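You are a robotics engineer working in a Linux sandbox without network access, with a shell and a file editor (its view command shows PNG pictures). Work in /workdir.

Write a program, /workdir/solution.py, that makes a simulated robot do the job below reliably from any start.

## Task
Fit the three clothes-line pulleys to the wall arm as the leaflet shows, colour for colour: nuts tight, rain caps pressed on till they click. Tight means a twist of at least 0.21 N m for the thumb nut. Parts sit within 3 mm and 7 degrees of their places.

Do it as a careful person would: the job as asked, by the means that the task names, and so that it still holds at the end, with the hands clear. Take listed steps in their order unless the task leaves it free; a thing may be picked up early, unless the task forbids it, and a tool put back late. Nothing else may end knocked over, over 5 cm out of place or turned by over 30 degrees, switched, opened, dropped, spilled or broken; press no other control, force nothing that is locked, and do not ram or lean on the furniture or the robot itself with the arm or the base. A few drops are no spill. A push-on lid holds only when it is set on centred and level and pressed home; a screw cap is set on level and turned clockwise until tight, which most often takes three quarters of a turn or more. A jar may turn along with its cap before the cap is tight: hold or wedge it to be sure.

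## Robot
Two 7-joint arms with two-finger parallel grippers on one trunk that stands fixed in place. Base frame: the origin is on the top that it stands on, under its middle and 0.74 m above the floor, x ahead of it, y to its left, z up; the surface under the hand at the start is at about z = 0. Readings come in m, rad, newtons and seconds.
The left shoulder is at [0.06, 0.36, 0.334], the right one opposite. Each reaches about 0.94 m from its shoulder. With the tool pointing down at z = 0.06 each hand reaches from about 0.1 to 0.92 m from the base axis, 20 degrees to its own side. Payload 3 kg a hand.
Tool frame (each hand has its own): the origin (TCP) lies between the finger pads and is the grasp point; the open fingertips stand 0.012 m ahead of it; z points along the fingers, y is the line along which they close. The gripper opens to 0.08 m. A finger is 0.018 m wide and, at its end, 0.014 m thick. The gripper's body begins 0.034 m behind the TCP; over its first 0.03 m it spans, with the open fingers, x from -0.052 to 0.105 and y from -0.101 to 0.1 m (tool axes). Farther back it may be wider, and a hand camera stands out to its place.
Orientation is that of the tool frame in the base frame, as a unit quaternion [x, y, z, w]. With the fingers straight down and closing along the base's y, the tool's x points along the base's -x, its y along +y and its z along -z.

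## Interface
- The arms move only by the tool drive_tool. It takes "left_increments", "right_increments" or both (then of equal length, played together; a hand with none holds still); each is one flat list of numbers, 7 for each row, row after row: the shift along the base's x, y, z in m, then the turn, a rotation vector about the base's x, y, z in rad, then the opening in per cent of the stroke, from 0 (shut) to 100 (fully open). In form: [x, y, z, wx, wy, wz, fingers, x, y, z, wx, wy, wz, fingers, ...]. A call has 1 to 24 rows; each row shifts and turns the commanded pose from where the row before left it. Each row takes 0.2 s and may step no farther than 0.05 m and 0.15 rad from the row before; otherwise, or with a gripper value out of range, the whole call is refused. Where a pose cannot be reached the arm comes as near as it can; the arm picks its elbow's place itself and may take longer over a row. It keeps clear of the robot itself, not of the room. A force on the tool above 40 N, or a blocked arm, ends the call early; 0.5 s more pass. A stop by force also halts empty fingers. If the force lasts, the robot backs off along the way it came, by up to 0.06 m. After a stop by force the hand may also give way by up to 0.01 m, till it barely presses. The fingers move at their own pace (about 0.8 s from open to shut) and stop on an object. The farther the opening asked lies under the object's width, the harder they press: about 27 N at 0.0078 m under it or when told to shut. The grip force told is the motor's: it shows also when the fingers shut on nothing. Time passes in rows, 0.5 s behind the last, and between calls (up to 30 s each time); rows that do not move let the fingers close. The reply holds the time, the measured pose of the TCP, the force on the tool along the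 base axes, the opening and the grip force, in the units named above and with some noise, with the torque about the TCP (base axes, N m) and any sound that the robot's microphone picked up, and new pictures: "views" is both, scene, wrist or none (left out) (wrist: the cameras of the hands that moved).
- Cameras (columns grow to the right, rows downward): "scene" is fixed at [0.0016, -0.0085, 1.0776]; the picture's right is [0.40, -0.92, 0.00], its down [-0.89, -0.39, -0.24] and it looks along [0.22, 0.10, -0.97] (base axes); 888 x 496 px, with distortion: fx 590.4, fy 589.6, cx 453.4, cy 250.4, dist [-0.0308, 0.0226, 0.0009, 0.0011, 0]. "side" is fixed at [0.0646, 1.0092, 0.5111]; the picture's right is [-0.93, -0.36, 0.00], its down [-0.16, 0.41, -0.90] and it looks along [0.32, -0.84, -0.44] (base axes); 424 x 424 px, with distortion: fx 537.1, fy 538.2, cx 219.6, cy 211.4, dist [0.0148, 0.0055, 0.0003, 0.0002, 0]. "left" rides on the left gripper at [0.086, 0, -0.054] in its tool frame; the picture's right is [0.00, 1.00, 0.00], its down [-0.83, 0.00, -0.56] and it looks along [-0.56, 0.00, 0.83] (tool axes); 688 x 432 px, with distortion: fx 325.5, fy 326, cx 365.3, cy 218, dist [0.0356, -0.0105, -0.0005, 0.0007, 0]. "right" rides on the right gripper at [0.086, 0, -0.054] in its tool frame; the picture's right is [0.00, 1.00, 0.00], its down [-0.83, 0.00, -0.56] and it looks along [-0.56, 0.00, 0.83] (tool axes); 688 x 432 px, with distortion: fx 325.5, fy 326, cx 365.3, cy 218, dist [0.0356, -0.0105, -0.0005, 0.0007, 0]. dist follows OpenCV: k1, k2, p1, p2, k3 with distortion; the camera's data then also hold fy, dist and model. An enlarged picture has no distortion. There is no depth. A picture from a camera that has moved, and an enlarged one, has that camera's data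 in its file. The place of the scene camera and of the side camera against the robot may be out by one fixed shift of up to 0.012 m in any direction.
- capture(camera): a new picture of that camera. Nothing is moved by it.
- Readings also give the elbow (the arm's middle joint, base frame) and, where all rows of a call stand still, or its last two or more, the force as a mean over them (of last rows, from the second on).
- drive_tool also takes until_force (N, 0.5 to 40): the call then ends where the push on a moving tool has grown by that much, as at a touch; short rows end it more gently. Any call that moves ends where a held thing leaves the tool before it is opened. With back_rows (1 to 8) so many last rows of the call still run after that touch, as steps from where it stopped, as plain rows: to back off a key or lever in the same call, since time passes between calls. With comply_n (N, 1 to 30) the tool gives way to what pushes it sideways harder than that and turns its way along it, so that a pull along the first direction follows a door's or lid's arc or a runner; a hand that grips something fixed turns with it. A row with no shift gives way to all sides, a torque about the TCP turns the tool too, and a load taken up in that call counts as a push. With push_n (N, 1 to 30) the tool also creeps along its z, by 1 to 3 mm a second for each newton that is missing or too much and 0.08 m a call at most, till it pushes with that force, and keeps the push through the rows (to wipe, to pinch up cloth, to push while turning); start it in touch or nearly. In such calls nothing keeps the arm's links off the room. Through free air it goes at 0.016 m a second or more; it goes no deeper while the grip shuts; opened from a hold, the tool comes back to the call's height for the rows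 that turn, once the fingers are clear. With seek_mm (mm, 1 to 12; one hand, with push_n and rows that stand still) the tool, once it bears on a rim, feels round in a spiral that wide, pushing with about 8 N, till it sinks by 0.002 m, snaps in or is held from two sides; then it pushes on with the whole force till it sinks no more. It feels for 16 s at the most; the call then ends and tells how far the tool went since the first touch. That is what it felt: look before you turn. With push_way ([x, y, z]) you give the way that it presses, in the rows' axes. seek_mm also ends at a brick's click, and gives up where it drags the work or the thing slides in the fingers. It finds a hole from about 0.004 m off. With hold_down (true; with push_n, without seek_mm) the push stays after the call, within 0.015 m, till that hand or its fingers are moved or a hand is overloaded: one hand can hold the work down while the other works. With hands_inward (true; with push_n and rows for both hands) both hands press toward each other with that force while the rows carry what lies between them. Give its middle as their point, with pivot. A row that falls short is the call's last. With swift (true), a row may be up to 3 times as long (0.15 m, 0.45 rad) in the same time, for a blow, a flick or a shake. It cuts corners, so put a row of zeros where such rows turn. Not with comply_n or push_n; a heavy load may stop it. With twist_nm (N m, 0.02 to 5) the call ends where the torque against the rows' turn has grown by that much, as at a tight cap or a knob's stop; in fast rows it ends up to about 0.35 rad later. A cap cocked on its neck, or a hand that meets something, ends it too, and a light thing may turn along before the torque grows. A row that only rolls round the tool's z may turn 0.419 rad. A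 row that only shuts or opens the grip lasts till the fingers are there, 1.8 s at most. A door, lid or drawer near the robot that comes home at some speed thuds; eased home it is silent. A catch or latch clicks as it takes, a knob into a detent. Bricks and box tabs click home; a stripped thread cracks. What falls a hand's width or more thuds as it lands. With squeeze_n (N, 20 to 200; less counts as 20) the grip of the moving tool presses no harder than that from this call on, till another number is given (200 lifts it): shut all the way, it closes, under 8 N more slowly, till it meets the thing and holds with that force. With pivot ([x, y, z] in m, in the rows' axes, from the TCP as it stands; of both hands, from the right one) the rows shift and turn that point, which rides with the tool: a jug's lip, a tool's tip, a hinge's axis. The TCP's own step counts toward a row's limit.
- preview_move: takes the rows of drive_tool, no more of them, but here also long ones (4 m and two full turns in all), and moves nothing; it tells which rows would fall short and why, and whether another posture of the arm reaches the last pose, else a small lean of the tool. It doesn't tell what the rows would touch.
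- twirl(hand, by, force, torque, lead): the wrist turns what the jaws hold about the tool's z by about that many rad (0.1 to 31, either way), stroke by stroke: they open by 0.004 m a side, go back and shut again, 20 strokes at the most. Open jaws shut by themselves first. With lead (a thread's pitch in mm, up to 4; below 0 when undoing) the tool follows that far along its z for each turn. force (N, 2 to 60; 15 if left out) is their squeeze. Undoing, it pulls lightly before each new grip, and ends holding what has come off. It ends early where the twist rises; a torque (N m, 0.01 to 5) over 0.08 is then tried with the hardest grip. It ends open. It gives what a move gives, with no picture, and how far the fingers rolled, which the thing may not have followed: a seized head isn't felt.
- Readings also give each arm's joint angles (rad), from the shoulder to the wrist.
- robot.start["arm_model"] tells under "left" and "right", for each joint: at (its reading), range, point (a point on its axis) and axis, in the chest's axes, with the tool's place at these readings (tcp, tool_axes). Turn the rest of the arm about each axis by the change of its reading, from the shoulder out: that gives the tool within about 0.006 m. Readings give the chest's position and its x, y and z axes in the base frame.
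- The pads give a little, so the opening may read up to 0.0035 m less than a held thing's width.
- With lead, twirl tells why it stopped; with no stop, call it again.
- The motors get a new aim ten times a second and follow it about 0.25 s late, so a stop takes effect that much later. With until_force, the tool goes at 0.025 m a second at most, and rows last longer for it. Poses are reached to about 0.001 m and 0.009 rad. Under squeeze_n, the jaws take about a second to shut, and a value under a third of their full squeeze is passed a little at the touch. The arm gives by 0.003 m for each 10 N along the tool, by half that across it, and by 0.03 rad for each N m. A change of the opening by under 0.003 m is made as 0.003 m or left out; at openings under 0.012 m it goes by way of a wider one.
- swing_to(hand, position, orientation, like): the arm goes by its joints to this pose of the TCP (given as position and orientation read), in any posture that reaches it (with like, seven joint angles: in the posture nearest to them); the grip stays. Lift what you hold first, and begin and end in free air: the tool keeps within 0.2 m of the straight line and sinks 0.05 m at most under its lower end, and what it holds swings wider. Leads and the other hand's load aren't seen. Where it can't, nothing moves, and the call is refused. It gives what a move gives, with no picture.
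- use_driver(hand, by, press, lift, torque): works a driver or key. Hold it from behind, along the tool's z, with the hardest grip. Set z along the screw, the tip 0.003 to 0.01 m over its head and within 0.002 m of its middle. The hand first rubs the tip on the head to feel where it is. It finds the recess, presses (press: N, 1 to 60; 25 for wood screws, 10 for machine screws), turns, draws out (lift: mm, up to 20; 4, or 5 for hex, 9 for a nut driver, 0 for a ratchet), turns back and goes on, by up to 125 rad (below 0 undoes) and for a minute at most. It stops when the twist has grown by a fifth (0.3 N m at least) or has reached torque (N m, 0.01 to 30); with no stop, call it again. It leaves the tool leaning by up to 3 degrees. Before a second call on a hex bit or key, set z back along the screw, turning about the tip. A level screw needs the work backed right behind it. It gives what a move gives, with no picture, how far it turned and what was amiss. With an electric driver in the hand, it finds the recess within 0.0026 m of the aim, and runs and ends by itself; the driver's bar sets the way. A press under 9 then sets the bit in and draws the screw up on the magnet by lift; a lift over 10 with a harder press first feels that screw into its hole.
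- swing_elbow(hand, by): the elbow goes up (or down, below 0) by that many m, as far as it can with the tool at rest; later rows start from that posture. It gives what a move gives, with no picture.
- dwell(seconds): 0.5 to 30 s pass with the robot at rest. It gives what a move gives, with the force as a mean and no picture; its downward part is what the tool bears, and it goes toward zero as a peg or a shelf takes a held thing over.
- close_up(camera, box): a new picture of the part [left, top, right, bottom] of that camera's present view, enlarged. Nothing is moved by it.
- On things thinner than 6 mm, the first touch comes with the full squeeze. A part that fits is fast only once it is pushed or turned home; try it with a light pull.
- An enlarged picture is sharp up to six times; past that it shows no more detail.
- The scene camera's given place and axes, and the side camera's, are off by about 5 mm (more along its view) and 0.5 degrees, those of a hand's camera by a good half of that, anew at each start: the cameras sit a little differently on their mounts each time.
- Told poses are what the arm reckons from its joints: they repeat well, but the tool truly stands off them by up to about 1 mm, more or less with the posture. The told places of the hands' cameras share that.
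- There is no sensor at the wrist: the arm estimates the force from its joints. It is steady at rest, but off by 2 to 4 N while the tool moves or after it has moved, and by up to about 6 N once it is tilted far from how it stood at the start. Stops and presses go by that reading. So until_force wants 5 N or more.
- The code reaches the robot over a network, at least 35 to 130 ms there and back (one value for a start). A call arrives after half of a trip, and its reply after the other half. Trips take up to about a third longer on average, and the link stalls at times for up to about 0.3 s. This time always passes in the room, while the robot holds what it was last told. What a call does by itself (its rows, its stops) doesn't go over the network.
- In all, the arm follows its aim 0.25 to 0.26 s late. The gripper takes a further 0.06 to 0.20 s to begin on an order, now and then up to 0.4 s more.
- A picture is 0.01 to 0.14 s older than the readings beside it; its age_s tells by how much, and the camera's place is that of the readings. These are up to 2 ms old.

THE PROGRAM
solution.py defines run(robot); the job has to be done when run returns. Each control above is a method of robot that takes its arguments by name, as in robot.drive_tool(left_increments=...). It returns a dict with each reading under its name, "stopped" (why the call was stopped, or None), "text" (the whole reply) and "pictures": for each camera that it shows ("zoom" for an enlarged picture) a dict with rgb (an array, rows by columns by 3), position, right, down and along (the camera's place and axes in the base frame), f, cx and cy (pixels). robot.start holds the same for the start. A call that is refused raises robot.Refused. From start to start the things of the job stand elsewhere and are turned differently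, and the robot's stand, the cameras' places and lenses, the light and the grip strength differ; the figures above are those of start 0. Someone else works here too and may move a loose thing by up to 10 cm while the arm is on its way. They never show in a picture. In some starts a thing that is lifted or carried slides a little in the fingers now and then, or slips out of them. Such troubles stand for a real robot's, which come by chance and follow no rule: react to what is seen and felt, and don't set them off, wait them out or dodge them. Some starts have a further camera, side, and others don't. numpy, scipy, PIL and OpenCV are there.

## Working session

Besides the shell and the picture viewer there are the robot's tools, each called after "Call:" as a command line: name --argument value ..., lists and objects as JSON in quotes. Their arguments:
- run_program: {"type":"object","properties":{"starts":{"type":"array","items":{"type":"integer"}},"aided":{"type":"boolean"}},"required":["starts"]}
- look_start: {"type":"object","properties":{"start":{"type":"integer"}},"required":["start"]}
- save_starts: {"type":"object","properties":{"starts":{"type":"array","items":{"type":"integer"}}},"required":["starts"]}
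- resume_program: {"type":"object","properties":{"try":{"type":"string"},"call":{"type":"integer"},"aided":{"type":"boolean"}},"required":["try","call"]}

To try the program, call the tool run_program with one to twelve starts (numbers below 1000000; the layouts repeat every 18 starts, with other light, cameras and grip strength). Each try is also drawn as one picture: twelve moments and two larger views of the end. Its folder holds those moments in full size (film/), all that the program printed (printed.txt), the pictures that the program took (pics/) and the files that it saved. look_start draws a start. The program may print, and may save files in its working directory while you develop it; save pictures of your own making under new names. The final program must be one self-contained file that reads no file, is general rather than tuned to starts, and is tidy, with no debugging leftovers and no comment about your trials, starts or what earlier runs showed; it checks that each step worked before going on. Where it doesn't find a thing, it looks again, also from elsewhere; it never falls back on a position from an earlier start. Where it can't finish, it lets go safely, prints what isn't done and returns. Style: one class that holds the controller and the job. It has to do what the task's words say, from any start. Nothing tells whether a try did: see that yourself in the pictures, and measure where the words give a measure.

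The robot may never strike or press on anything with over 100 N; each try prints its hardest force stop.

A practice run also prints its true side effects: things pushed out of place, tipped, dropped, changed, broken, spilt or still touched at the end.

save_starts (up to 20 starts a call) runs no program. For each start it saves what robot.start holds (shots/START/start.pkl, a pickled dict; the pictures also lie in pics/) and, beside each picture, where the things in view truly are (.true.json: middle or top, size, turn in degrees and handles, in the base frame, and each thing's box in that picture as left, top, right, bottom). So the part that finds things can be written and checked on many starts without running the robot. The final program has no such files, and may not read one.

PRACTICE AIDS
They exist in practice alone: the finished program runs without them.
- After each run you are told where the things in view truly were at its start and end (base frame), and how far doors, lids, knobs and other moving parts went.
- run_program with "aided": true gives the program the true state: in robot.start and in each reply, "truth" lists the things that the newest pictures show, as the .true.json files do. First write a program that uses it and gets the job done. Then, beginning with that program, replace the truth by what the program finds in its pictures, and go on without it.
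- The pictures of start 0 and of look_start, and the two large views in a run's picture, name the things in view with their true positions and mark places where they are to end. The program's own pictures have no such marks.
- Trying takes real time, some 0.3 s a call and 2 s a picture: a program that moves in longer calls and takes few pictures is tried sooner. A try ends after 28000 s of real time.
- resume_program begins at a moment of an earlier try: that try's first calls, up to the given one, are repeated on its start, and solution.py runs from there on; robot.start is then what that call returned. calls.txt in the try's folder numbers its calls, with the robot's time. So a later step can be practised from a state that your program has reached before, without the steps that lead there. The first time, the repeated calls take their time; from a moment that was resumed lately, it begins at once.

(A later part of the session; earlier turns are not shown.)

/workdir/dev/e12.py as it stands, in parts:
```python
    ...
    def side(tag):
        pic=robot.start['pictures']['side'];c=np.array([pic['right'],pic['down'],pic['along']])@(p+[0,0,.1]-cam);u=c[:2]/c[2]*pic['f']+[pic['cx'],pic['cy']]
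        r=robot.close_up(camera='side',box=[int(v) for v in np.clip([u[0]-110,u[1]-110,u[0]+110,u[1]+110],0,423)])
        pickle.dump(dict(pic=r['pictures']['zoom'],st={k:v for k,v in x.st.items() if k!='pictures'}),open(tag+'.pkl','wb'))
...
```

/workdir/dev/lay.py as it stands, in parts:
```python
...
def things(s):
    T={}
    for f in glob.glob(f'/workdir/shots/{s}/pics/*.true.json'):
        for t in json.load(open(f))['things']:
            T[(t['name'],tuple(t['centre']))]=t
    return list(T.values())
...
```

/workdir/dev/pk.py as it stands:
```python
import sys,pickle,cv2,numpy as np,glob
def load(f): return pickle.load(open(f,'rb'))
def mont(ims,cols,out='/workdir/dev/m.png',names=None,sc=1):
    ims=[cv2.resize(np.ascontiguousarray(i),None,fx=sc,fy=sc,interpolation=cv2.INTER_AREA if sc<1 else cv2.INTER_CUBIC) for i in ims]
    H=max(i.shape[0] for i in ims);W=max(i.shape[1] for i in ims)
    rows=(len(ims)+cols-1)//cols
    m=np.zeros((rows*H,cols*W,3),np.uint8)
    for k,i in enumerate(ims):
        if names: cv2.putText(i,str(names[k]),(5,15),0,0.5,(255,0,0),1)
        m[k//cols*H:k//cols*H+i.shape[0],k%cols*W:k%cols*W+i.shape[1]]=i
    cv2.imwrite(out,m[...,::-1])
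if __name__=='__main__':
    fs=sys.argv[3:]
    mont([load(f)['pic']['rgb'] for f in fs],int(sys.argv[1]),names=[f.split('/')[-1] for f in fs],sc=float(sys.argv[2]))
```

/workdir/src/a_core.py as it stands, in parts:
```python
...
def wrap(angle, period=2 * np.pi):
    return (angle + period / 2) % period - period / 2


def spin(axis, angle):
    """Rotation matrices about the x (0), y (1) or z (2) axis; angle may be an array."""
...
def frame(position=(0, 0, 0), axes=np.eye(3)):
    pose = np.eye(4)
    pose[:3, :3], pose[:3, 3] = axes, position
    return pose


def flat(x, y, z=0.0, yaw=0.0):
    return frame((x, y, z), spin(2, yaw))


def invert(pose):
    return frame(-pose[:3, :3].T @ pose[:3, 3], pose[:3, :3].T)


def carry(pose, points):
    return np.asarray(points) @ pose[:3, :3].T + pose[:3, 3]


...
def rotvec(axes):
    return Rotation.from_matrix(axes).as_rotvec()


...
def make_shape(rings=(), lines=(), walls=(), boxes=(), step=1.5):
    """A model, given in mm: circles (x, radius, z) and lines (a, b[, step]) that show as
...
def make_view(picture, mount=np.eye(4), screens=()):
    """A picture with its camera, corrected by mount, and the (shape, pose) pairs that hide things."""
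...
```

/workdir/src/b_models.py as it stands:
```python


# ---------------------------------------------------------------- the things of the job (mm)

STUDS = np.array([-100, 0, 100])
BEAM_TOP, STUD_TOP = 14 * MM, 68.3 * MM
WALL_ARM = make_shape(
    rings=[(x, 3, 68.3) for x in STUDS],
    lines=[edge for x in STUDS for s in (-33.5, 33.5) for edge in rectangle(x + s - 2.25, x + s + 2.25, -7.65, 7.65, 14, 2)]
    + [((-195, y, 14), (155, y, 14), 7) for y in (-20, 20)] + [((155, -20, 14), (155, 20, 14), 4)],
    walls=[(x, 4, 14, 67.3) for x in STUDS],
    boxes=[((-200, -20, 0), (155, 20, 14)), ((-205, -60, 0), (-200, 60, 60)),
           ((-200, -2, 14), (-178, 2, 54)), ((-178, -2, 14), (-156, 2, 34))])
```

View /workdir/dev/m.png

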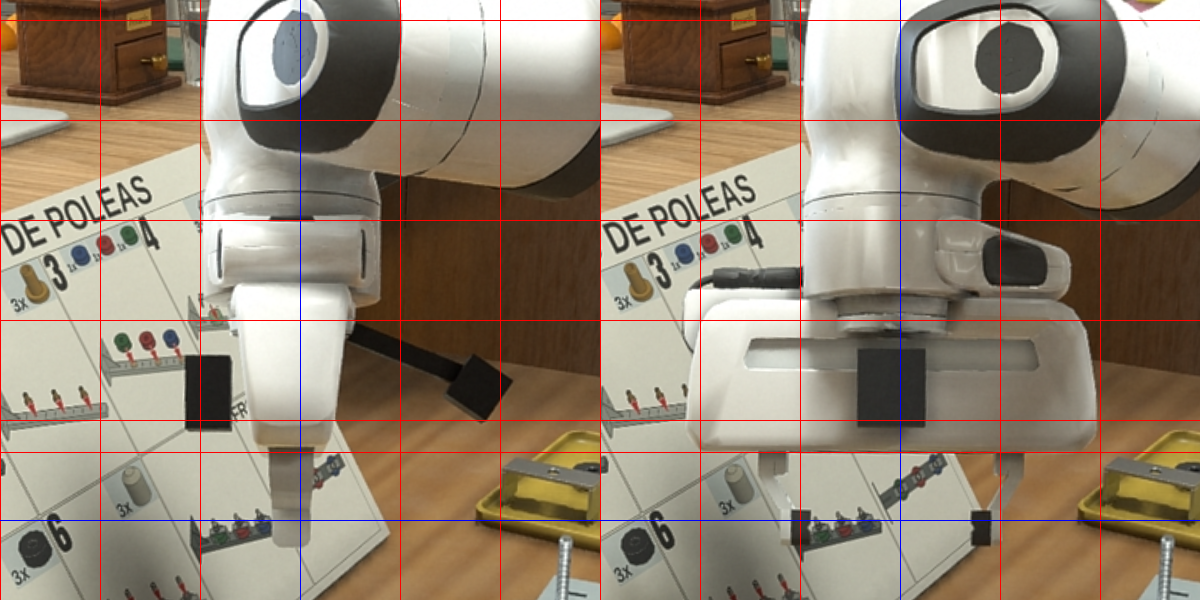

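```bash
cd /workdir/dev; cat lay.py | head -30; python3 - <<'EOF'
import numpy as np
from lay import things
for s in range(18):
    T=things(s)
    for t in T:
        if 'tray' in t['name'] or 'leaf' in t['name']:
            a=np.radians(t['yaw']);Rm=np.array([[np.cos(a),np.sin(a)],[-np.sin(a),np.cos(a)]])
            rel=[(p['name'][:6],np.round(Rm@(np.array(p['centre'][:2])-t['centre'][:2])*1000).astype(int).tolist()) for p in T if p is not t and np.hypot(*(np.array(p['centre'][:2])-t['centre'][:2]))<.13 and 'arm' not in p['name']] if 'tray' in t['name'] and s in(0,3,4) else ''
            if s<7 or 'leaf' in t['name']: print(s,t['name'],t['centre'],t['size'],t['yaw'],t['tilt'],rel)
print({t['name'] for s in range(18) for t in things(s)})
EOF
```

```text
import json,pickle,glob,numpy as np
def things(s):
    T={}
    for f in glob.glob(f'/workdir/shots/{s}/pics/*.true.json'):
        for t in json.load(open(f))['things']:
            T[(t['name'],tuple(t['centre']))]=t
    return list(T.values())
if __name__=='__main__':
  for s in range(18):
    T=things(s)
    arm=[t for t in T if t['name']=='wall arm'][0]
    a=np.radians(arm['yaw']);u=np.array([np.cos(a),np.sin(a)]);v=np.array([-u[1],u[0]]);c=np.array(arm['centre'][:2])
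    b=[np.array(t['centre'][:2]) for t in T if 'bush' in t['name']]
    p=[np.array(t['centre'][:2]) for t in T if 'pulley' in t['name']]
    r=[np.array(t['centre'][:2]) for t in T if 'guard' in t['name'] or 'nut' in t['name'] or 'cap' in t['name']]
    print(s,len(T),'bush rel plate',[(round(float((x-c)@u+.18),3),round(float((x-c)@v),3)) for x in b],'minL bush %.3f pul %.3f'%(min(np.linalg.norm(x-[.06,.36]) for x in b),min(np.linalg.norm(x-[.06,.36]) for x in p)),'minR %.3f'%min(np.linalg.norm(x-[.06,-.36]) for x in r), 'stud1 L %.3f R %.3f'%(np.linalg.norm(c-u*.06-[.06,.36]),np.linalg.norm(c-u*.06-[.06,-.36])))
{'red pulley', 'line guard', 'blue pulley', 'thumb nut', 'axle bush', 'rain cap', 'green pulley', 'wall arm'}
```

```bash
cd /workdir/dev; cat v2.py; python3 - <<'EOF'
import cv2
from pk import mont
mont([cv2.imread('../shots/%d/pics/000_scene.png'%s)[...,::-1] for s in range(18)],4,names=list(range(18)),sc=.45)
EOF
```

```text
import sys;sys.path.insert(0,'/workdir/src')
from a_core import *
import pickle,glob
from pk import mont
np.set_printoptions(precision=3,suppress=True,linewidth=160)
def tool_of(d,h): return frame(d[h+'_position'],Rotation.from_quat(d[h+'_orientation']).as_matrix())
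def load(f,mount=np.eye(4),scr=True):
    d=pickle.load(open(f,'rb'));h=d['hand'];T=tool_of(d,h)
    v=make_view(d['pic'],mount,[(finger_shapes(d[h+'_finger_gap'])[1],T)] if scr else []);v.tool=T;v.gap=d[h+'_finger_gap'];v.d=d;return v
def calib(views):
    T=views[0].tool;S,sh=locate(finger_shapes(views[0].gap)[0],[T],views,[9*MM]*3,.8*MM,[3*MM]*3+[.008]*3)
    C=views[0].pose;return invert(C)@T@invert(S)@C,sh
def draw(v,shape,pose,im=None,col=(255,0,0),others=()):
    im=np.uint8(255*(v.rgb/255)**.7) if im is None else im
    P,_=visible_outline(v,shape,pose,others)
    if len(P):
      for u in project(v,carry(pose,P)): cv2.circle(im,tuple(int(a) for a in np.round(u*16)),12,col,-1,cv2.LINE_AA,4)
    return im
def p6(T): return np.r_[T[:3,3]*1000,np.degrees(rotvec(T[:3,:3]))]
exec(open('/workdir/src/b_models.py').read())
def calib2(views,arm0):
    T=views[0].tool;C=views[0].pose.copy();F=finger_shapes(views[0].gap)[0];B=[v.pose.copy() for v in views]
    def setm(M):
        for v,b in zip(views,B): v.pose=b@M
    M,sh=calib(views);setm(M);scr=[(finger_shapes(views[0].gap)[1],T)]
    A,sa=locate(WALL_ARM,[arm0],views,[3*MM]*3,1*MM,[3*MM]*3+[.01]*3,others=scr)
    print('  fingers',p6(M),round(sh,2),'arm',p6(A),np.degrees(A[:2,2]),round(sa,2))
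    lev=turned(np.cross(A[:3,2],UP));W=frame(T[:3,3]-lev@T[:3,3],lev);M=invert(C)@W@C@M;setm(M)
    S,sh=fit(F,T,views,[1*MM]*3+[1e-5,1e-5,.005],np.array([.6,.4,.3])*MM);M=invert(C)@T@invert(S)@C@M;setm(M)
    A,sa=fit(WALL_ARM,W@A,views,[3*MM]*3+[.01]*3,np.array([1,.6,.4,.3])*MM,scr)
    print('  fingers',p6(M),round(sh,2),'arm',p6(A),np.degrees(A[:2,2]),round(sa,2))
    return M
```

View /workdir/dev/m.png

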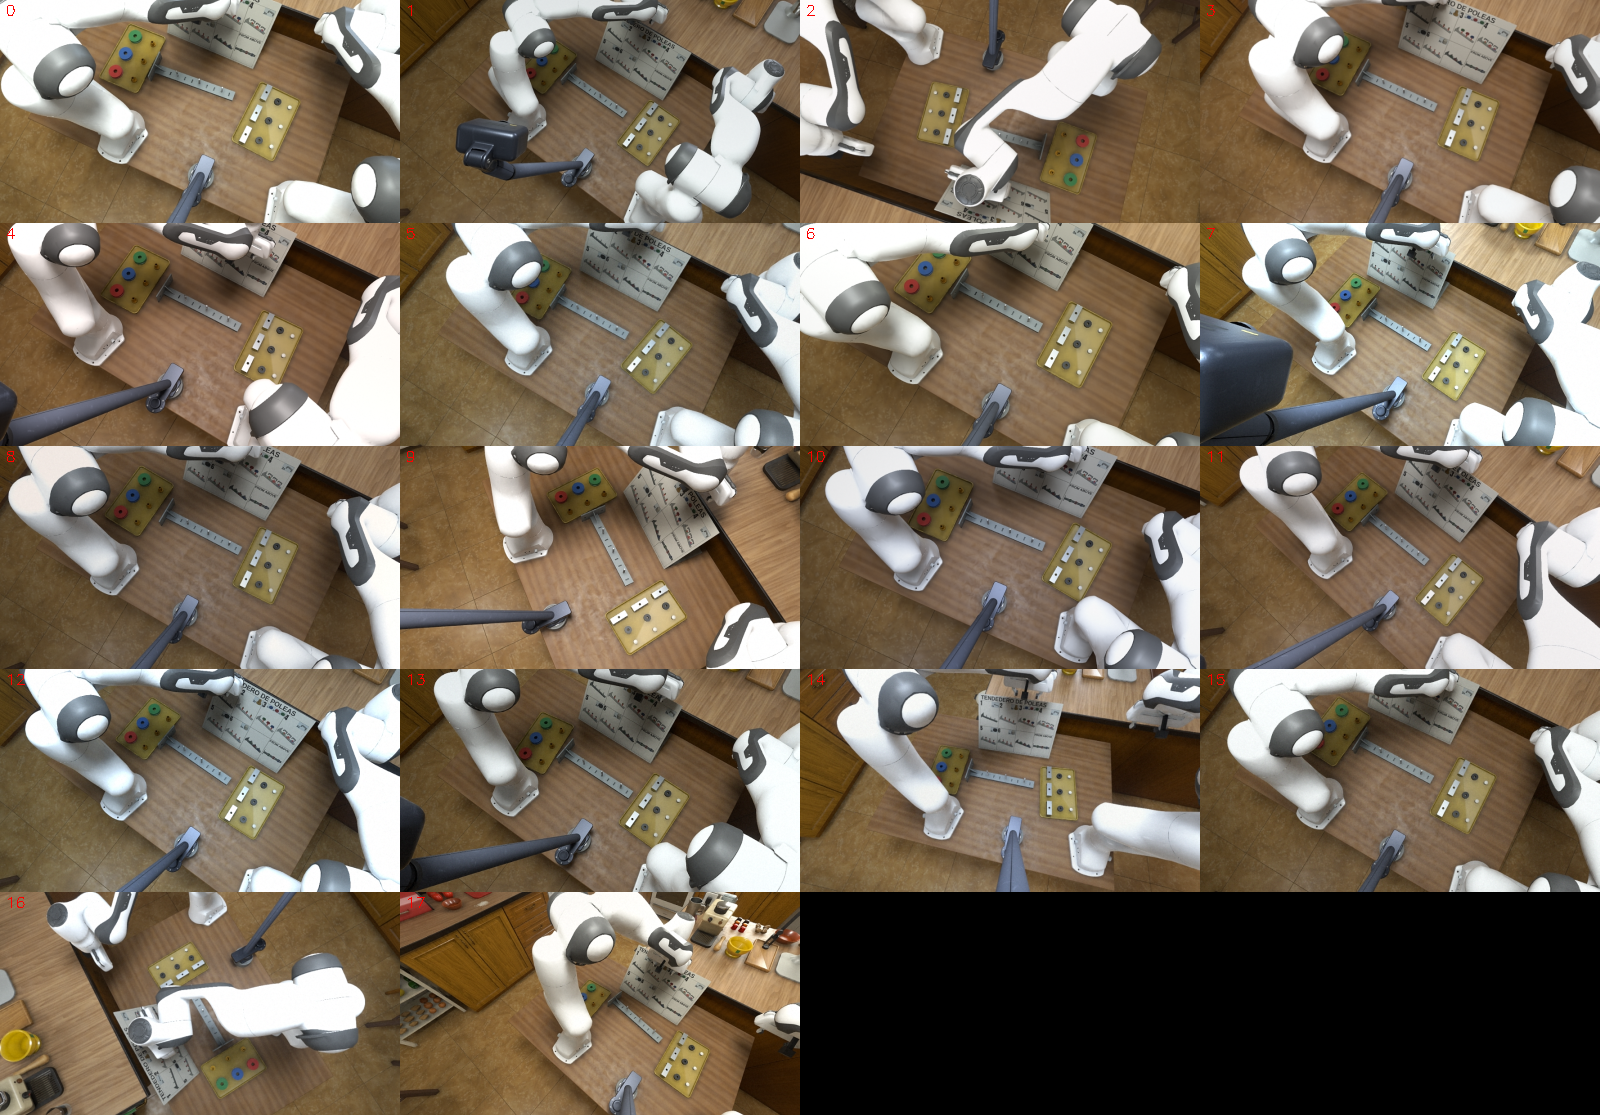

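```bash
cd /workdir; cat > src/c_arms.py <<'EOF'


# ---------------------------------------------------------------- the arms

SIDE = {"left": 1, "right": -1}
SHOULDER = {hand: np.array([0.06, 0.36 * side, 0.334]) for hand, side in SIDE.items()}
JOINT_LOW = np.array([-1.728, 0.105, -1.5, -0.576, -3.648])  # joints 2, 4, 5, 6 and 7
JOINT_HIGH = np.array([1.728, 3.037, 1.5, 3.124, 2.077])
PAD = np.array([0, 0, 3.5 * MM])
CAMERA = frame((0.086, 0, -0.054), np.array([[0, 1, 0], [-0.8262, 0, -0.5633], [-0.5633, 0, 0.8262]]).T)
HAND = make_shape(boxes=[((-20, -103, -62), (20, 103, -34)), ((-31, -106, -125), (31, 103, -62)),
                         ((-54, -18, -85), (-20, 18, -45)), ((20, -7, -100), (82, 7, -65)),
                         ((78, -22, -85), (102, 22, -48)), ((102, -22, -80), (111, 22, -58)),
                         ((-48, -90, -265), (48, 90, -108))])


def hand_pose(position, yaw, lean):
    """The fingers point down and close along a level line. At yaw 0 that is the base's y and the
    camera is toward -x; a lean above 0 points the fingers toward the camera's side."""
    return frame(position, spin(2, yaw) @ spin(1, lean) @ np.diag([-1.0, 1, -1]))


def to_polar(hand, pose):
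    """Bearing and distance from the shoulder, height, yaw against the bearing, and lean."""
    x, y, _ = pose[:3, 3] - SHOULDER[hand]
    bearing, yaw = np.arctan2(y, x), np.arctan2(-pose[0, 1], pose[1, 1])
    along = spin(2, -yaw) @ pose[:3, 2]
    middle = -0.8 * SIDE[hand]
    return np.array([bearing, np.hypot(x, y), pose[2, 3], wrap(yaw - bearing - middle) + middle,
                     np.arctan2(-along[0], -along[2])])


def from_polar(hand, polar):
    bearing, radius, z, yaw, lean = polar
    x, y = SHOULDER[hand][:2] + radius * np.array([np.cos(bearing), np.sin(bearing)])
    return hand_pose((x, y, z), yaw + bearing, lean)


def joint_room(hand, pose):
    """How far (rad) the joints stay from their limits at a pose, in the best posture with the elbow up."""
    mirror = np.diag([1.0, -SIDE[hand], 1])
    q7 = np.linspace(JOINT_LOW[4], JOINT_HIGH[4], 160)
    link6 = mirror @ pose[:3, :3] @ mirror @ spin(2, -q7)
    back = SHOULDER["right"] - mirror @ pose[:3, 3] + link6 @ (-0.088, 0, 0.207)
    upper, fore = np.hypot(0.0825, 0.316), np.hypot(0.0825, 0.384)
    cosine = ((back ** 2).sum(1) - upper ** 2 - fore ** 2) / (2 * upper * fore)
    q4 = np.arccos(np.clip(cosine, -1, 1)) + np.arctan2(0.0825, 0.316) + np.arctan2(0.0825, 0.384)
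    a = spin(1, -q4) @ (-0.0825, 0, -0.316) + (0.0825, 0, -0.384)
    b = np.einsum("nji,nj->ni", link6, back)
    q5 = np.arcsin(np.clip(-b[:, 1] / a[:, 0], -1, 1))
    q6 = wrap(np.arctan2(a[:, 0] * np.cos(q5), a[:, 2]) - np.arctan2(b[:, 0], b[:, 2]) - 1.3) + 1.3
    link3 = link6 @ spin(1, -q6) @ spin(2, -q5) @ spin(1, -q4)
    joints = np.c_[np.arccos(np.clip(link3[:, 2, 2], -1, 1)), q4, q5, q6, q7]
    room = np.minimum(np.minimum(joints - JOINT_LOW, JOINT_HIGH - joints).min(1), 4 * (0.97 - cosine))
    elbow_up = (np.abs(link3[:, 2, 1]) < 0.45) & ((link3[:, :, 1] * np.cross(back, UP)).sum(1) > 0)
    return np.where(elbow_up, room, -1).max()
EOF
cd dev; cat > t6.py <<'EOF'
import sys,time,glob
exec(''.join(open(f).read() for f in sorted(glob.glob('/workdir/src/[abc]_*.py'))))
np.set_printoptions(precision=2,suppress=True,linewidth=200)
t=time.time()
for h in('left',):
  for rel in (0,-40,-90,-180,40,90):
    print(h,rel)
    for r in (.13,.16,.2,.25,.3,.35,.5,.7,.8,.85):
        print(r,np.array([joint_room(h,from_polar(h,[0,r,.03,np.radians(rel),np.radians(l)])) for l in range(-40,60,10)]))
print((time.time()-t)/600)
EOF
python3 t6.py
```

```text
left 0
0.13 [-1.   -1.   -1.   -0.58 -0.28 -0.11 -0.07 -0.03  0.07  0.17]
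0.16 [-1.   -1.   -0.85 -0.36 -0.21 -0.07 -0.03  0.04  0.15  0.25]
0.2 [-1.   -1.   -0.59 -0.2  -0.06  0.01  0.07  0.15  0.25  0.36]
0.25 [-1.   -0.74 -0.34 -0.06  0.1   0.13  0.19  0.29  0.4   0.51]
0.3 [-0.86 -0.52 -0.16  0.08  0.2   0.25  0.33  0.43  0.55  0.67]
0.35 [-0.67 -0.35 -0.01  0.24  0.32  0.39  0.47  0.58  0.71  0.84]
0.5 [-0.25  0.04  0.32  0.65  0.72  0.83  0.96  1.08  0.98  0.86]
0.7 [ 0.21  0.53  0.81  0.9   0.85  0.75  0.47 -0.4  -1.   -1.  ]
0.8 [ 0.54  0.66  0.65  0.57 -0.1  -0.92 -1.   -1.   -1.   -1.  ]
0.85 [ 0.48  0.47  0.08 -0.51 -1.   -1.   -1.   -1.   -1.   -1.  ]
left -40
0.13 [-0.22 -1.   -0.56 -0.38 -0.28 -0.15 -0.07 -0.04  0.05  0.15]
0.16 [-0.22 -0.29 -0.37 -0.27 -0.2  -0.04 -0.04  0.03  0.13  0.23]
0.2 [-0.19 -0.24 -0.22 -0.16 -0.07  0.    0.06  0.13  0.23  0.33]
0.25 [-0.14 -0.15 -0.1  -0.01  0.1   0.12  0.18  0.27  0.36  0.47]
0.3 [-0.11 -0.04  0.03  0.14  0.19  0.25  0.32  0.41  0.5   0.61]
0.35 [-0.05  0.06  0.16  0.28  0.32  0.37  0.46  0.55  0.65  0.76]
0.5 [0.19 0.33 0.55 0.66 0.73 0.81 0.9  1.02 1.03 0.93]
0.7 [ 0.56  0.79  0.9   0.88  0.85  0.78  0.67  0.14 -0.57 -1.  ]
0.8 [ 0.63  0.64  0.61  0.43 -0.1  -0.73 -1.   -1.   -1.   -1.  ]
0.85 [ 0.36  0.13 -0.22 -0.68 -1.   -1.   -1.   -1.   -1.   -1.  ]
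left -90
0.13 [-0.07 -0.07 -0.15 -0.23 -0.28 -0.23 -0.15 -0.07 -0.07  0.01]
0.16 [-0.01 -0.07 -0.06 -0.15 -0.21 -0.14 -0.06 -0.07 -0.02  0.06]
0.2 [ 0.07  0.02  0.   -0.01 -0.06 -0.02  0.01  0.01  0.06  0.14]
0.25 [0.17 0.12 0.1  0.09 0.1  0.1  0.1  0.13 0.18 0.23]
0.3 [0.29 0.24 0.21 0.2  0.2  0.2  0.22 0.24 0.28 0.34]
0.35 [0.4  0.36 0.34 0.32 0.32 0.32 0.33 0.37 0.4  0.46]
0.5 [0.8  0.77 0.74 0.73 0.72 0.73 0.75 0.77 0.81 0.85]
0.7 [0.74 0.79 0.82 0.84 0.85 0.84 0.82 0.79 0.74 0.67]
0.8 [-0.5  -0.33 -0.2  -0.13 -0.1  -0.13 -0.2  -0.33 -0.5  -0.72]
0.85 [-1. -1. -1. -1. -1. -1. -1. -1. -1. -1.]
left -180
0.13 [ 0.06 -0.03 -0.07 -0.11 -0.29 -0.58 -1.   -1.   -1.   -1.  ]
0.16 [ 0.14  0.05 -0.03 -0.07 -0.2  -0.35 -0.85 -1.   -1.   -1.  ]
0.2 [ 0.25  0.15  0.06  0.02 -0.07 -0.2  -0.59 -1.   -1.   -1.  ]
0.25 [ 0.39  0.28  0.2   0.13  0.1  -0.06 -0.34 -0.74 -1.   -1.  ]
0.3 [ 0.55  0.43  0.33  0.26  0.19  0.08 -0.16 -0.52 -0.86 -1.  ]
0.35 [ 0.71  0.58  0.47  0.39  0.32  0.24 -0.01 -0.35 -0.67 -0.95]
0.5 [ 0.79  0.83  0.9   0.83  0.73  0.64  0.32  0.04 -0.25 -0.52]
0.7 [-1.   -0.4   0.47  0.69  0.77  0.84  0.8   0.54  0.21 -0.04]
0.8 [-1.   -1.   -1.   -0.92 -0.1   0.57  0.64  0.66  0.53  0.22]
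0.85 [-1.   -1.   -1.   -1.   -1.   -0.51  0.08  0.47  0.48  0.41]
left 40
0.13 [-0.21 -1.   -0.56 -0.38 -0.28 -0.14 -0.07 -0.04  0.06  0.15]
0.16 [-0.21 -0.29 -0.37 -0.27 -0.21 -0.07 -0.04  0.03  0.12  0.23]
0.2 [-0.19 -0.24 -0.22 -0.16 -0.06  0.01  0.06  0.14  0.22  0.33]
0.25 [-0.13 -0.15 -0.1  -0.01  0.1   0.12  0.19  0.27  0.37  0.47]
0.3 [-0.1  -0.04  0.03  0.15  0.2   0.25  0.32  0.41  0.51  0.62]
0.35 [-0.05  0.06  0.16  0.29  0.32  0.38  0.46  0.55  0.65  0.76]
0.5 [0.19 0.33 0.55 0.66 0.72 0.81 0.91 1.02 1.03 0.93]
0.7 [ 0.25  0.75  0.9   0.88  0.85  0.78  0.67  0.14 -0.57 -1.  ]
0.8 [ 0.61  0.64  0.61  0.43 -0.1  -0.73 -1.   -1.   -1.   -1.  ]
0.85 [ 0.36  0.13 -0.22 -0.68 -1.   -1.   -1.   -1.   -1.   -1.  ]
left 90
0.13 [-0.07 -0.07 -0.14 -0.23 -0.29 -0.23 -0.14 -0.07 -0.07  0.02]
0.16 [-0.01 -0.07 -0.06 -0.14 -0.2  -0.17 -0.08 -0.07 -0.02  0.07]
0.2 [ 0.07  0.01 -0.   -0.01 -0.07 -0.09  0.    0.02  0.07  0.14]
0.25 [0.17 0.13 0.1  0.1  0.1  0.09 0.1  0.13 0.17 0.24]
0.3 [0.29 0.24 0.19 0.2  0.19 0.2  0.21 0.25 0.28 0.34]
0.35 [0.25 0.21 0.29 0.32 0.32 0.32 0.34 0.36 0.41 0.46]
0.5 [0.07 0.14 0.54 0.72 0.73 0.73 0.75 0.77 0.81 0.85]
0.7 [0.07 0.25 0.43 0.65 0.77 0.83 0.82 0.79 0.74 0.67]
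0.8 [-0.5  -0.33 -0.2  -0.13 -0.1  -0.13 -0.2  -0.33 -0.5  -0.72]
0.85 [-1. -1. -1. -1. -1. -1. -1. -1. -1. -1.]
0.000454712708791097
```

```bash
cd /workdir; cat > dev/e13.py <<'EOF'
import pickle
class Y:
    def __init__(s,robot): s.robot=robot;s.state=dict(robot.start);s.g={'left':100,'right':100};s.n=0
    def pose(s,h): return frame(s.state[h+'_position'],Rotation.from_quat(s.state[h+'_orientation']).as_matrix())
    def rows(s,h,poses):
        now,rows=s.pose(h),[]
        for p in poses: rows.append([*(p[:3,3]-now[:3,3]),*rotvec(p[:3,:3]@now[:3,:3].T),s.g[h]]);now=p
        return rows
    def drive(s,h,poses,rest=2,**o):
        rows=s.rows(h,poses)+[[0]*6+[s.g[h]]]*rest
        for i in range(0,len(rows),24):
            r=s.robot.drive_tool(**{h+'_increments':np.ravel(rows[i:i+24]).astype(float).tolist()},**o);s.state.update(r)
            if r['stopped']: print('STOP',r['stopped']);break
        return r
    def path(s,h,goal,z):
        a,b=to_polar(h,s.pose(h)),to_polar(h,goal);a1,b1=a.copy(),b.copy();a1[2]=b1[2]=z;out=[]
        for p,q in((a,a1),(a1,b1),(b1,b)):
            d=np.abs(q-p);n=int(np.ceil(max(np.linalg.norm([d[0]*max(p[1],q[1]),d[1],d[2]])/.04,np.hypot(abs(q[0]+q[3]-p[0]-p[3]),d[4])/.13)))
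            out+=[from_polar(h,p+(q-p)*(k+1)/n) for k in range(n)]
        return out
    def go(s,h,goal,z):
        P=s.path(h,goal,z);s.drive(h,P);print('go',h,goal[:3,3].round(3),'err',(1000*(s.pose(h)[:3,3]-goal[:3,3])).round(1),'room %.2f'%min(joint_room(h,p) for p in P),s.state[h+'_joint angles'])
    def snap(s,h,tag,box=None):
        r=s.robot.capture(camera=h) if box is None else s.robot.close_up(camera=h,box=[int(b) for b in box])
        d={k:v for k,v in s.state.items() if k!='pictures'};d.update(pic=r['pictures'][h if box is None else 'zoom'],hand=h,box=box,truth=r.get('truth'))
        pickle.dump(d,open('%03d_%s.pkl'%(s.n,tag),'wb'));s.n+=1;return r
def run(robot):
    y=Y(robot);D=np.radians
    for h in SIDE: print(h,y.pose(h)[:3,3],(invert(y.pose(h))@make_view(robot.start['pictures'][h]).pose)[:3,3].round(4))
    h='right';y.go(h,hand_pose((.36,-.17,.30),0,D(34)),.34);y.snap(h,'R');y.snap(h,'Rz',[190,70,540,350])
    y.go(h,hand_pose((.40,-.5,.33),D(-20),D(15)),.33)
    h='left';y.go(h,hand_pose((.45,.17,.32),0,D(-5)),.36);y.snap(h,'leaf');y.snap(h,'leafz',[170,130,560,375])
    y.go(h,hand_pose((.36,.33,.30),0,D(34)),.32);r=y.snap(h,'L');y.snap(h,'Lz',[290,70,640,350])
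    a=[t for t in r['truth'] if t['name']=='wall arm'][0];S=carry(flat(*a['centre'][:2],0,D(a['yaw'])),[.025,0,.12])
    def cal(h):
        y.go(h,hand_pose(S,D(a['yaw']+90),D(10)),.2);y.snap(h,'cal'+h);y.snap(h,'cal'+h,[80,290,306,432]);y.snap(h,'cal'+h,[424,290,650,432]);y.snap(h,'cal'+h,[200,110,530,318])
    cal(h)
    if abs(robot.start['left_position'][0]*1e4)%3<1:
        for rr,l in((.3,0),(.25,0),(.2,30),(.15,45),(.13,50),(.11,50)):
            P=y.path(h,from_polar(h,[.1,rr,.12,0,D(l)]),.14)+[from_polar(h,[.1,rr,.03,0,D(l)])]
            r=robot.preview_move(**{h+'_increments':np.ravel(y.rows(h,P)).astype(float).tolist()});print('PV',rr,l,len(P),np.round([joint_room(h,p) for p in P[-2:]],2),{k:v for k,v in r.items() if k not in('truth',)})
    y.go(h,hand_pose((.40,.55,.33),D(20),D(15)),.33)
    h='right';cal(h);y.g[h]=0
    o=[]
    for q in (None,20,30,40,60,80,200):
        y.g[h]=20;y.drive(h,[],2);y.g[h]=0;r=y.drive(h,[],3,**({'squeeze_n':q} if q else {}));o.append((q,r[h+'_gripper_force']))
    print(o)
EOF
cat src/a_core.py src/b_models.py src/c_arms.py dev/e13.py > solution.py
```

```text
(no output)
```

Call:
run_program --starts '[18,19,20,22,23,25,27,29,31,32,34,35]' --aided true

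```text
start 18: the program ran to its end; ended at 47 s after 42 calls; force stops 0; side effects: none; picture: runs/013_start18/film.png
truly, at the start (base frame, m): wall arm middle [0.345, 0.185, 0.034], turned -87.0 degrees; axle bush middle [0.253, 0.428, 0.016], turned -90.0 degrees; green pulley middle [0.437, 0.515, 0.013], turned -90.0 degrees; line guard middle [0.219, -0.098, 0.02], turned -4.0 degrees; axle bush middle [0.345, 0.428, 0.016], turned -90.0 degrees; red pulley middle [0.253, 0.515, 0.013], turned -90.0 degrees; line guard middle [0.318, -0.105, 0.02], turned -4.0 degrees; axle bush middle [0.437, 0.428, 0.016], turned -90.0 degrees; blue pulley middle [0.345, 0.515, 0.013], turned -90.0 degrees; line guard middle [0.417, -0.113, 0.02], turned -4.0 degrees; thumb nut middle [0.222, -0.159, 0.011], turned -94.0 degrees; rain cap middle [0.218, -0.212, 0.013], turned -94.0 degrees; thumb nut middle [0.314, -0.165, 0.011], turned -94.0 degrees; rain cap middle [0.31, -0.219, 0.013], turned -94.0 degrees; thumb nut middle [0.405, -0.172, 0.011], turned -94.0 degrees; rain cap middle [0.401, -0.226, 0.013], turned -94.0 degrees
truly, at the end (base frame, m): wall arm middle [0.345, 0.185, 0.034], turned -87.0 degrees; axle bush middle [0.253, 0.428, 0.016], turned -90.0 degrees; green pulley middle [0.437, 0.515, 0.013], turned -90.0 degrees; line guard middle [0.219, -0.098, 0.02], turned -4.0 degrees; axle bush middle [0.345, 0.428, 0.016], turned -90.0 degrees; red pulley middle [0.253, 0.515, 0.013], turned -90.0 degrees; line guard middle [0.318, -0.105, 0.02], turned -4.0 degrees; axle bush middle [0.437, 0.428, 0.016], turned -90.0 degrees; blue pulley middle [0.345, 0.515, 0.013], turned -90.0 degrees; line guard middle [0.417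, -0.113, 0.02], turned -4.0 degrees; thumb nut middle [0.222, -0.159, 0.011], turned -94.0 degrees; rain cap middle [0.218, -0.212, 0.013], turned -94.0 degrees; thumb nut middle [0.314, -0.165, 0.011], turned -94.0 degrees; rain cap middle [0.31, -0.219, 0.013], turned -94.0 degrees; thumb nut middle [0.405, -0.172, 0.011], turned -94.0 degrees; rain cap middle [0.401, -0.226, 0.013], turned -94.0 degrees
left [0.5808 0.1932 0.3296] [ 0.0857  0.     -0.0538]
right [ 0.4577 -0.2723  0.339 ] [ 0.0861 -0.0002 -0.0541]
go right [ 0.36 -0.17  0.3 ] err [-0.1  0.4  0.4] room 0.57 [0.194, -0.211, 0.225, 2.356, 0.269, 1.552, 0.319]
go right [ 0.4  -0.5   0.33] err [-0.5 -0.2  0. ] room 0.62 [-0.187, -0.393, -0.183, 2.438, -0.072, 1.353, 0.023]
go left [0.45 0.17 0.32] err [-0.4 -0.4 -0.1] room 0.55 [0.297, -0.375, 0.164, 2.513, 0.028, 0.922, 0.438]
go left [0.36 0.33 0.3 ] err [0.3 0.9 0.3] room 0.55 [0.171, -0.33, -0.096, 2.471, 0.019, 1.588, 0.084]
go left [0.346 0.16  0.12 ] err [-0.2 -0.   0.1] room 0.30 [0.386, -0.07, 0.211, 2.793, 0.215, 0.567, 0.456]
PV 0.3 0 10 [0.07 0.2 ] {'stopped': None, 'text': 'every row is in reach', 'every row is in reach': '', 'pictures': {}}
PV 0.25 0 10 [-0.07  0.1 ] {'stopped': None, 'text': "left hand would fall short: row 8, 9, 10 (row 8: the arm would meet the robot's body; short by 0.023 m and 0.017 rad; another posture of the arm reaches the last pose)", 'left hand would fall short': "row 8, 9, 10 (row 8: the arm would meet the robot's body; short by 0.023 m and 0.017 rad; another posture of the arm reaches the last pose)", 'pictures': {}}
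PV 0.2 30 11 [0.07 0.15] {'stopped': None, 'text': 'every row is in reach', 'every row is in reach': '', 'pictures': {}}
PV 0.15 45 11 [0.09 0.17] {'stopped': None, 'text': 'every row is in reach', 'every row is in reach': '', 'pictures': {}}
PV 0.13 50 12 [0.08 0.17] {'stopped': None, 'text': 'every row is in reach', 'every row is in reach': '', 'pictures': {}}
PV 0.11 50 12 [0.02 0.12] {'stopped': None, 'text': "left hand would fall short: row 12 (row 12: the arm would meet the robot's body; short by 0.021 m and 0.0 rad; no clear posture reaches the last pose from here; it does with the tool turned by [-0.14, 0.175, 0.14] rad about the base axes)", 'left hand would fall short': "row 12 (row 12: the arm would meet the robot's body; short by 0.021 m and 0.0 rad; no clear posture reaches the last pose from here; it does with the tool turned by [-0.14, 0.175, 0.14] rad about the base axes)", 'pictures': {}}
go left [0.4  0.55 0.33] err [ 0.6 -0.6 -0.6] room 0.30 [-0.068, -0.342, -0.391, 2.374, -0.15, 1.354, -0.023]
go right [0.346 0.16  0.12 ] err [ 0.5 -0.6 -0.5] room 0.45 [0.672, 0.51, 0.38, 1.977, -0.059, 0.787, 1.016]
[(None, 34.1), (20, 33.8), (30, 26.3), (40, 34.4), (60, 33.4), (80, 34.1), (200, 34.1)]

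start 19: the program ran to its end; ended at 49 s after 36 calls; force stops 0; side effects: none; picture: runs/013_start19/film.png
truly, at the start (base frame, m): wall arm middle [0.338, 0.162, 0.034], turned -91.0 degrees; axle bush middle [0.231, 0.424, 0.016], turned -91.0 degrees; green pulley middle [0.416, 0.51, 0.013], turned -91.0 degrees; line guard middle [0.234, -0.107, 0.02], turned -2.0 degrees; axle bush middle [0.323, 0.423, 0.016], turned -91.0 degrees; red pulley middle [0.232, 0.511, 0.013], turned -91.0 degrees; line guard middle [0.334, -0.11, 0.02], turned -2.0 degrees; axle bush middle [0.415, 0.423, 0.016], turned -91.0 degrees; blue pulley middle [0.324, 0.51, 0.013], turned -91.0 degrees; line guard middle [0.433, -0.113, 0.02], turned -2.0 degrees; thumb nut middle [0.24, -0.168, 0.011], turned -92.0 degrees; rain cap middle [0.238, -0.222, 0.013], turned -92.0 degrees; thumb nut middle [0.332, -0.17, 0.011], turned -92.0 degrees; rain cap middle [0.33, -0.224, 0.013], turned -92.0 degrees; thumb nut middle [0.424, -0.173, 0.011], turned -92.0 degrees; rain cap middle [0.422, -0.227, 0.013], turned -92.0 degrees
truly, at the end (base frame, m): wall arm middle [0.338, 0.162, 0.034], turned -91.0 degrees; axle bush middle [0.231, 0.424, 0.016], turned -91.0 degrees; green pulley middle [0.416, 0.51, 0.013], turned -91.0 degrees; line guard middle [0.234, -0.107, 0.02], turned -2.0 degrees; axle bush middle [0.323, 0.423, 0.016], turned -91.0 degrees; red pulley middle [0.232, 0.511, 0.013], turned -91.0 degrees; line guard middle [0.334, -0.11, 0.02], turned -2.0 degrees; axle bush middle [0.415, 0.423, 0.016], turned -91.0 degrees; blue pulley middle [0.324, 0.51, 0.013], turned -91.0 degrees; line guard middle [0.433, -0.113, 0.02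], turned -2.0 degrees; thumb nut middle [0.24, -0.168, 0.011], turned -92.0 degrees; rain cap middle [0.238, -0.222, 0.013], turned -92.0 degrees; thumb nut middle [0.332, -0.17, 0.011], turned -92.0 degrees; rain cap middle [0.33, -0.224, 0.013], turned -92.0 degrees; thumb nut middle [0.424, -0.173, 0.011], turned -92.0 degrees; rain cap middle [0.422, -0.227, 0.013], turned -92.0 degrees
left [0.649  0.1524 0.3068] [ 0.0867  0.0005 -0.0539]
right [ 0.464  -0.25    0.3347] [ 0.0859  0.0001 -0.0541]
go right [ 0.36 -0.17  0.3 ] err [0.  0.3 0.1] room 0.60 [0.209, -0.211, 0.211, 2.358, 0.267, 1.548, 0.325]
go right [ 0.4  -0.5   0.33] err [-0.1 -0.1 -0.6] room 0.62 [-0.173, -0.391, -0.194, 2.438, -0.079, 1.353, 0.026]
go left [0.45 0.17 0.32] err [ 0.1 -0.5  0. ] room 0.55 [0.288, -0.375, 0.173, 2.512, 0.03, 0.923, 0.436]
go left [0.36 0.33 0.3 ] err [-1.1  0.6  0.4] room 0.56 [0.164, -0.333, -0.091, 2.475, 0.024, 1.588, 0.079]
go left [0.338 0.137 0.12 ] err [0.4 0.1 0.2] room 0.32 [0.414, -0.052, 0.244, 2.768, 0.223, 0.578, 0.445]
go left [0.4  0.55 0.33] err [ 0.2  0.7 -0.7] room 0.33 [-0.08, -0.344, -0.38, 2.377, -0.154, 1.349, -0.017]
go right [0.338 0.137 0.12 ] err [ 0.1 -0.9  0.6] room 0.45 [0.648, 0.445, 0.387, 2.084, -0.019, 0.735, 1.045]
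[(None, 25.3), (20, 3.4), (30, 25.1), (40, 25.1), (60, 24.9), (80, 25.6), (200, 25.5)]

start 20: the program ran to its end; ended at 46 s after 36 calls; force stops 0; side effects: none; picture: runs/013_start20/film.png
truly, at the start (base frame, m): wall arm middle [0.342, 0.167, 0.034], turned -89.0 degrees; axle bush middle [0.251, 0.429, 0.016], turned -93.0 degrees; green pulley middle [0.44, 0.507, 0.013], turned -93.0 degrees; line guard middle [0.225, -0.101, 0.02], turned 5.0 degrees; axle bush middle [0.343, 0.425, 0.016], turned -93.0 degrees; red pulley middle [0.256, 0.516, 0.013], turned -93.0 degrees; line guard middle [0.324, -0.092, 0.02], turned 5.0 degrees; axle bush middle [0.435, 0.42, 0.016], turned -93.0 degrees; blue pulley middle [0.348, 0.512, 0.013], turned -93.0 degrees; line guard middle [0.423, -0.084, 0.02], turned 5.0 degrees; thumb nut middle [0.238, -0.16, 0.011], turned -85.0 degrees; rain cap middle [0.243, -0.214, 0.013], turned -85.0 degrees; thumb nut middle [0.329, -0.152, 0.011], turned -85.0 degrees; rain cap middle [0.334, -0.206, 0.013], turned -85.0 degrees; thumb nut middle [0.421, -0.144, 0.011], turned -85.0 degrees; rain cap middle [0.426, -0.198, 0.013], turned -85.0 degrees
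truly, at the end (base frame, m): wall arm middle [0.342, 0.167, 0.034], turned -89.0 degrees; axle bush middle [0.251, 0.429, 0.016], turned -93.0 degrees; green pulley middle [0.44, 0.507, 0.013], turned -93.0 degrees; line guard middle [0.225, -0.101, 0.02], turned 5.0 degrees; axle bush middle [0.343, 0.425, 0.016], turned -93.0 degrees; red pulley middle [0.256, 0.516, 0.013], turned -93.0 degrees; line guard middle [0.324, -0.092, 0.02], turned 5.0 degrees; axle bush middle [0.435, 0.42, 0.016], turned -93.0 degrees; blue pulley middle [0.348, 0.512, 0.013], turned -93.0 degrees; line guard middle [0.423, -0.084, 0.02], turned 5.0 degrees; thumb nut middle [0.238, -0.16, 0.011], turned -85.0 degrees; rain cap middle [0.243, -0.214, 0.013], turned -85.0 degrees; thumb nut middle [0.329, -0.152, 0.011], turned -85.0 degrees; rain cap middle [0.334, -0.206, 0.013], turned -85.0 degrees; thumb nut middle [0.421, -0.144, 0.011], turned -85.0 degrees; rain cap middle [0.426, -0.198, 0.013], turned -85.0 degrees
left [0.5519 0.2246 0.3298] [ 0.0869 -0.0003 -0.0533]
right [ 0.5152 -0.3349  0.2844] [ 0.0865 -0.0004 -0.0541]
go right [ 0.36 -0.17  0.3 ] err [-0.2  0.2  0.3] room 0.66 [0.187, -0.213, 0.232, 2.358, 0.271, 1.55, 0.318]
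go right [ 0.4  -0.5   0.33] err [ 0.  -0.2  0.3] room 0.62 [-0.194, -0.389, -0.176, 2.435, -0.07, 1.356, 0.023]
go left [0.45 0.17 0.32] err [-0.4  0.  -0.2] room 0.55 [0.258, -0.377, 0.199, 2.513, 0.045, 0.923, 0.417]
go left [0.36 0.33 0.3 ] err [0.3 0.7 0.7] room 0.55 [0.134, -0.332, -0.059, 2.473, 0.024, 1.587, 0.077]
go left [0.342 0.142 0.12 ] err [-0.2 -0.9 -0.9] room 0.32 [0.375, -0.047, 0.269, 2.766, 0.227, 0.572, 0.464]
go left [0.4  0.55 0.33] err [0.  1.  0.3] room 0.32 [-0.084, -0.34, -0.379, 2.372, -0.147, 1.356, -0.026]
go right [0.342 0.142 0.12 ] err [ 0.3 -0.1 -0.5] room 0.45 [0.642, 0.468, 0.394, 2.051, -0.044, 0.75, 1.026]
[(None, 30.9), (20, 31.1), (30, 27.2), (40, 31.5), (60, 31.0), (80, 30.7), (200, 30.9)]

start 22: the program ran to its end; ended at 48 s after 42 calls; force stops 0; side effects: none; picture: runs/013_start22/film.png
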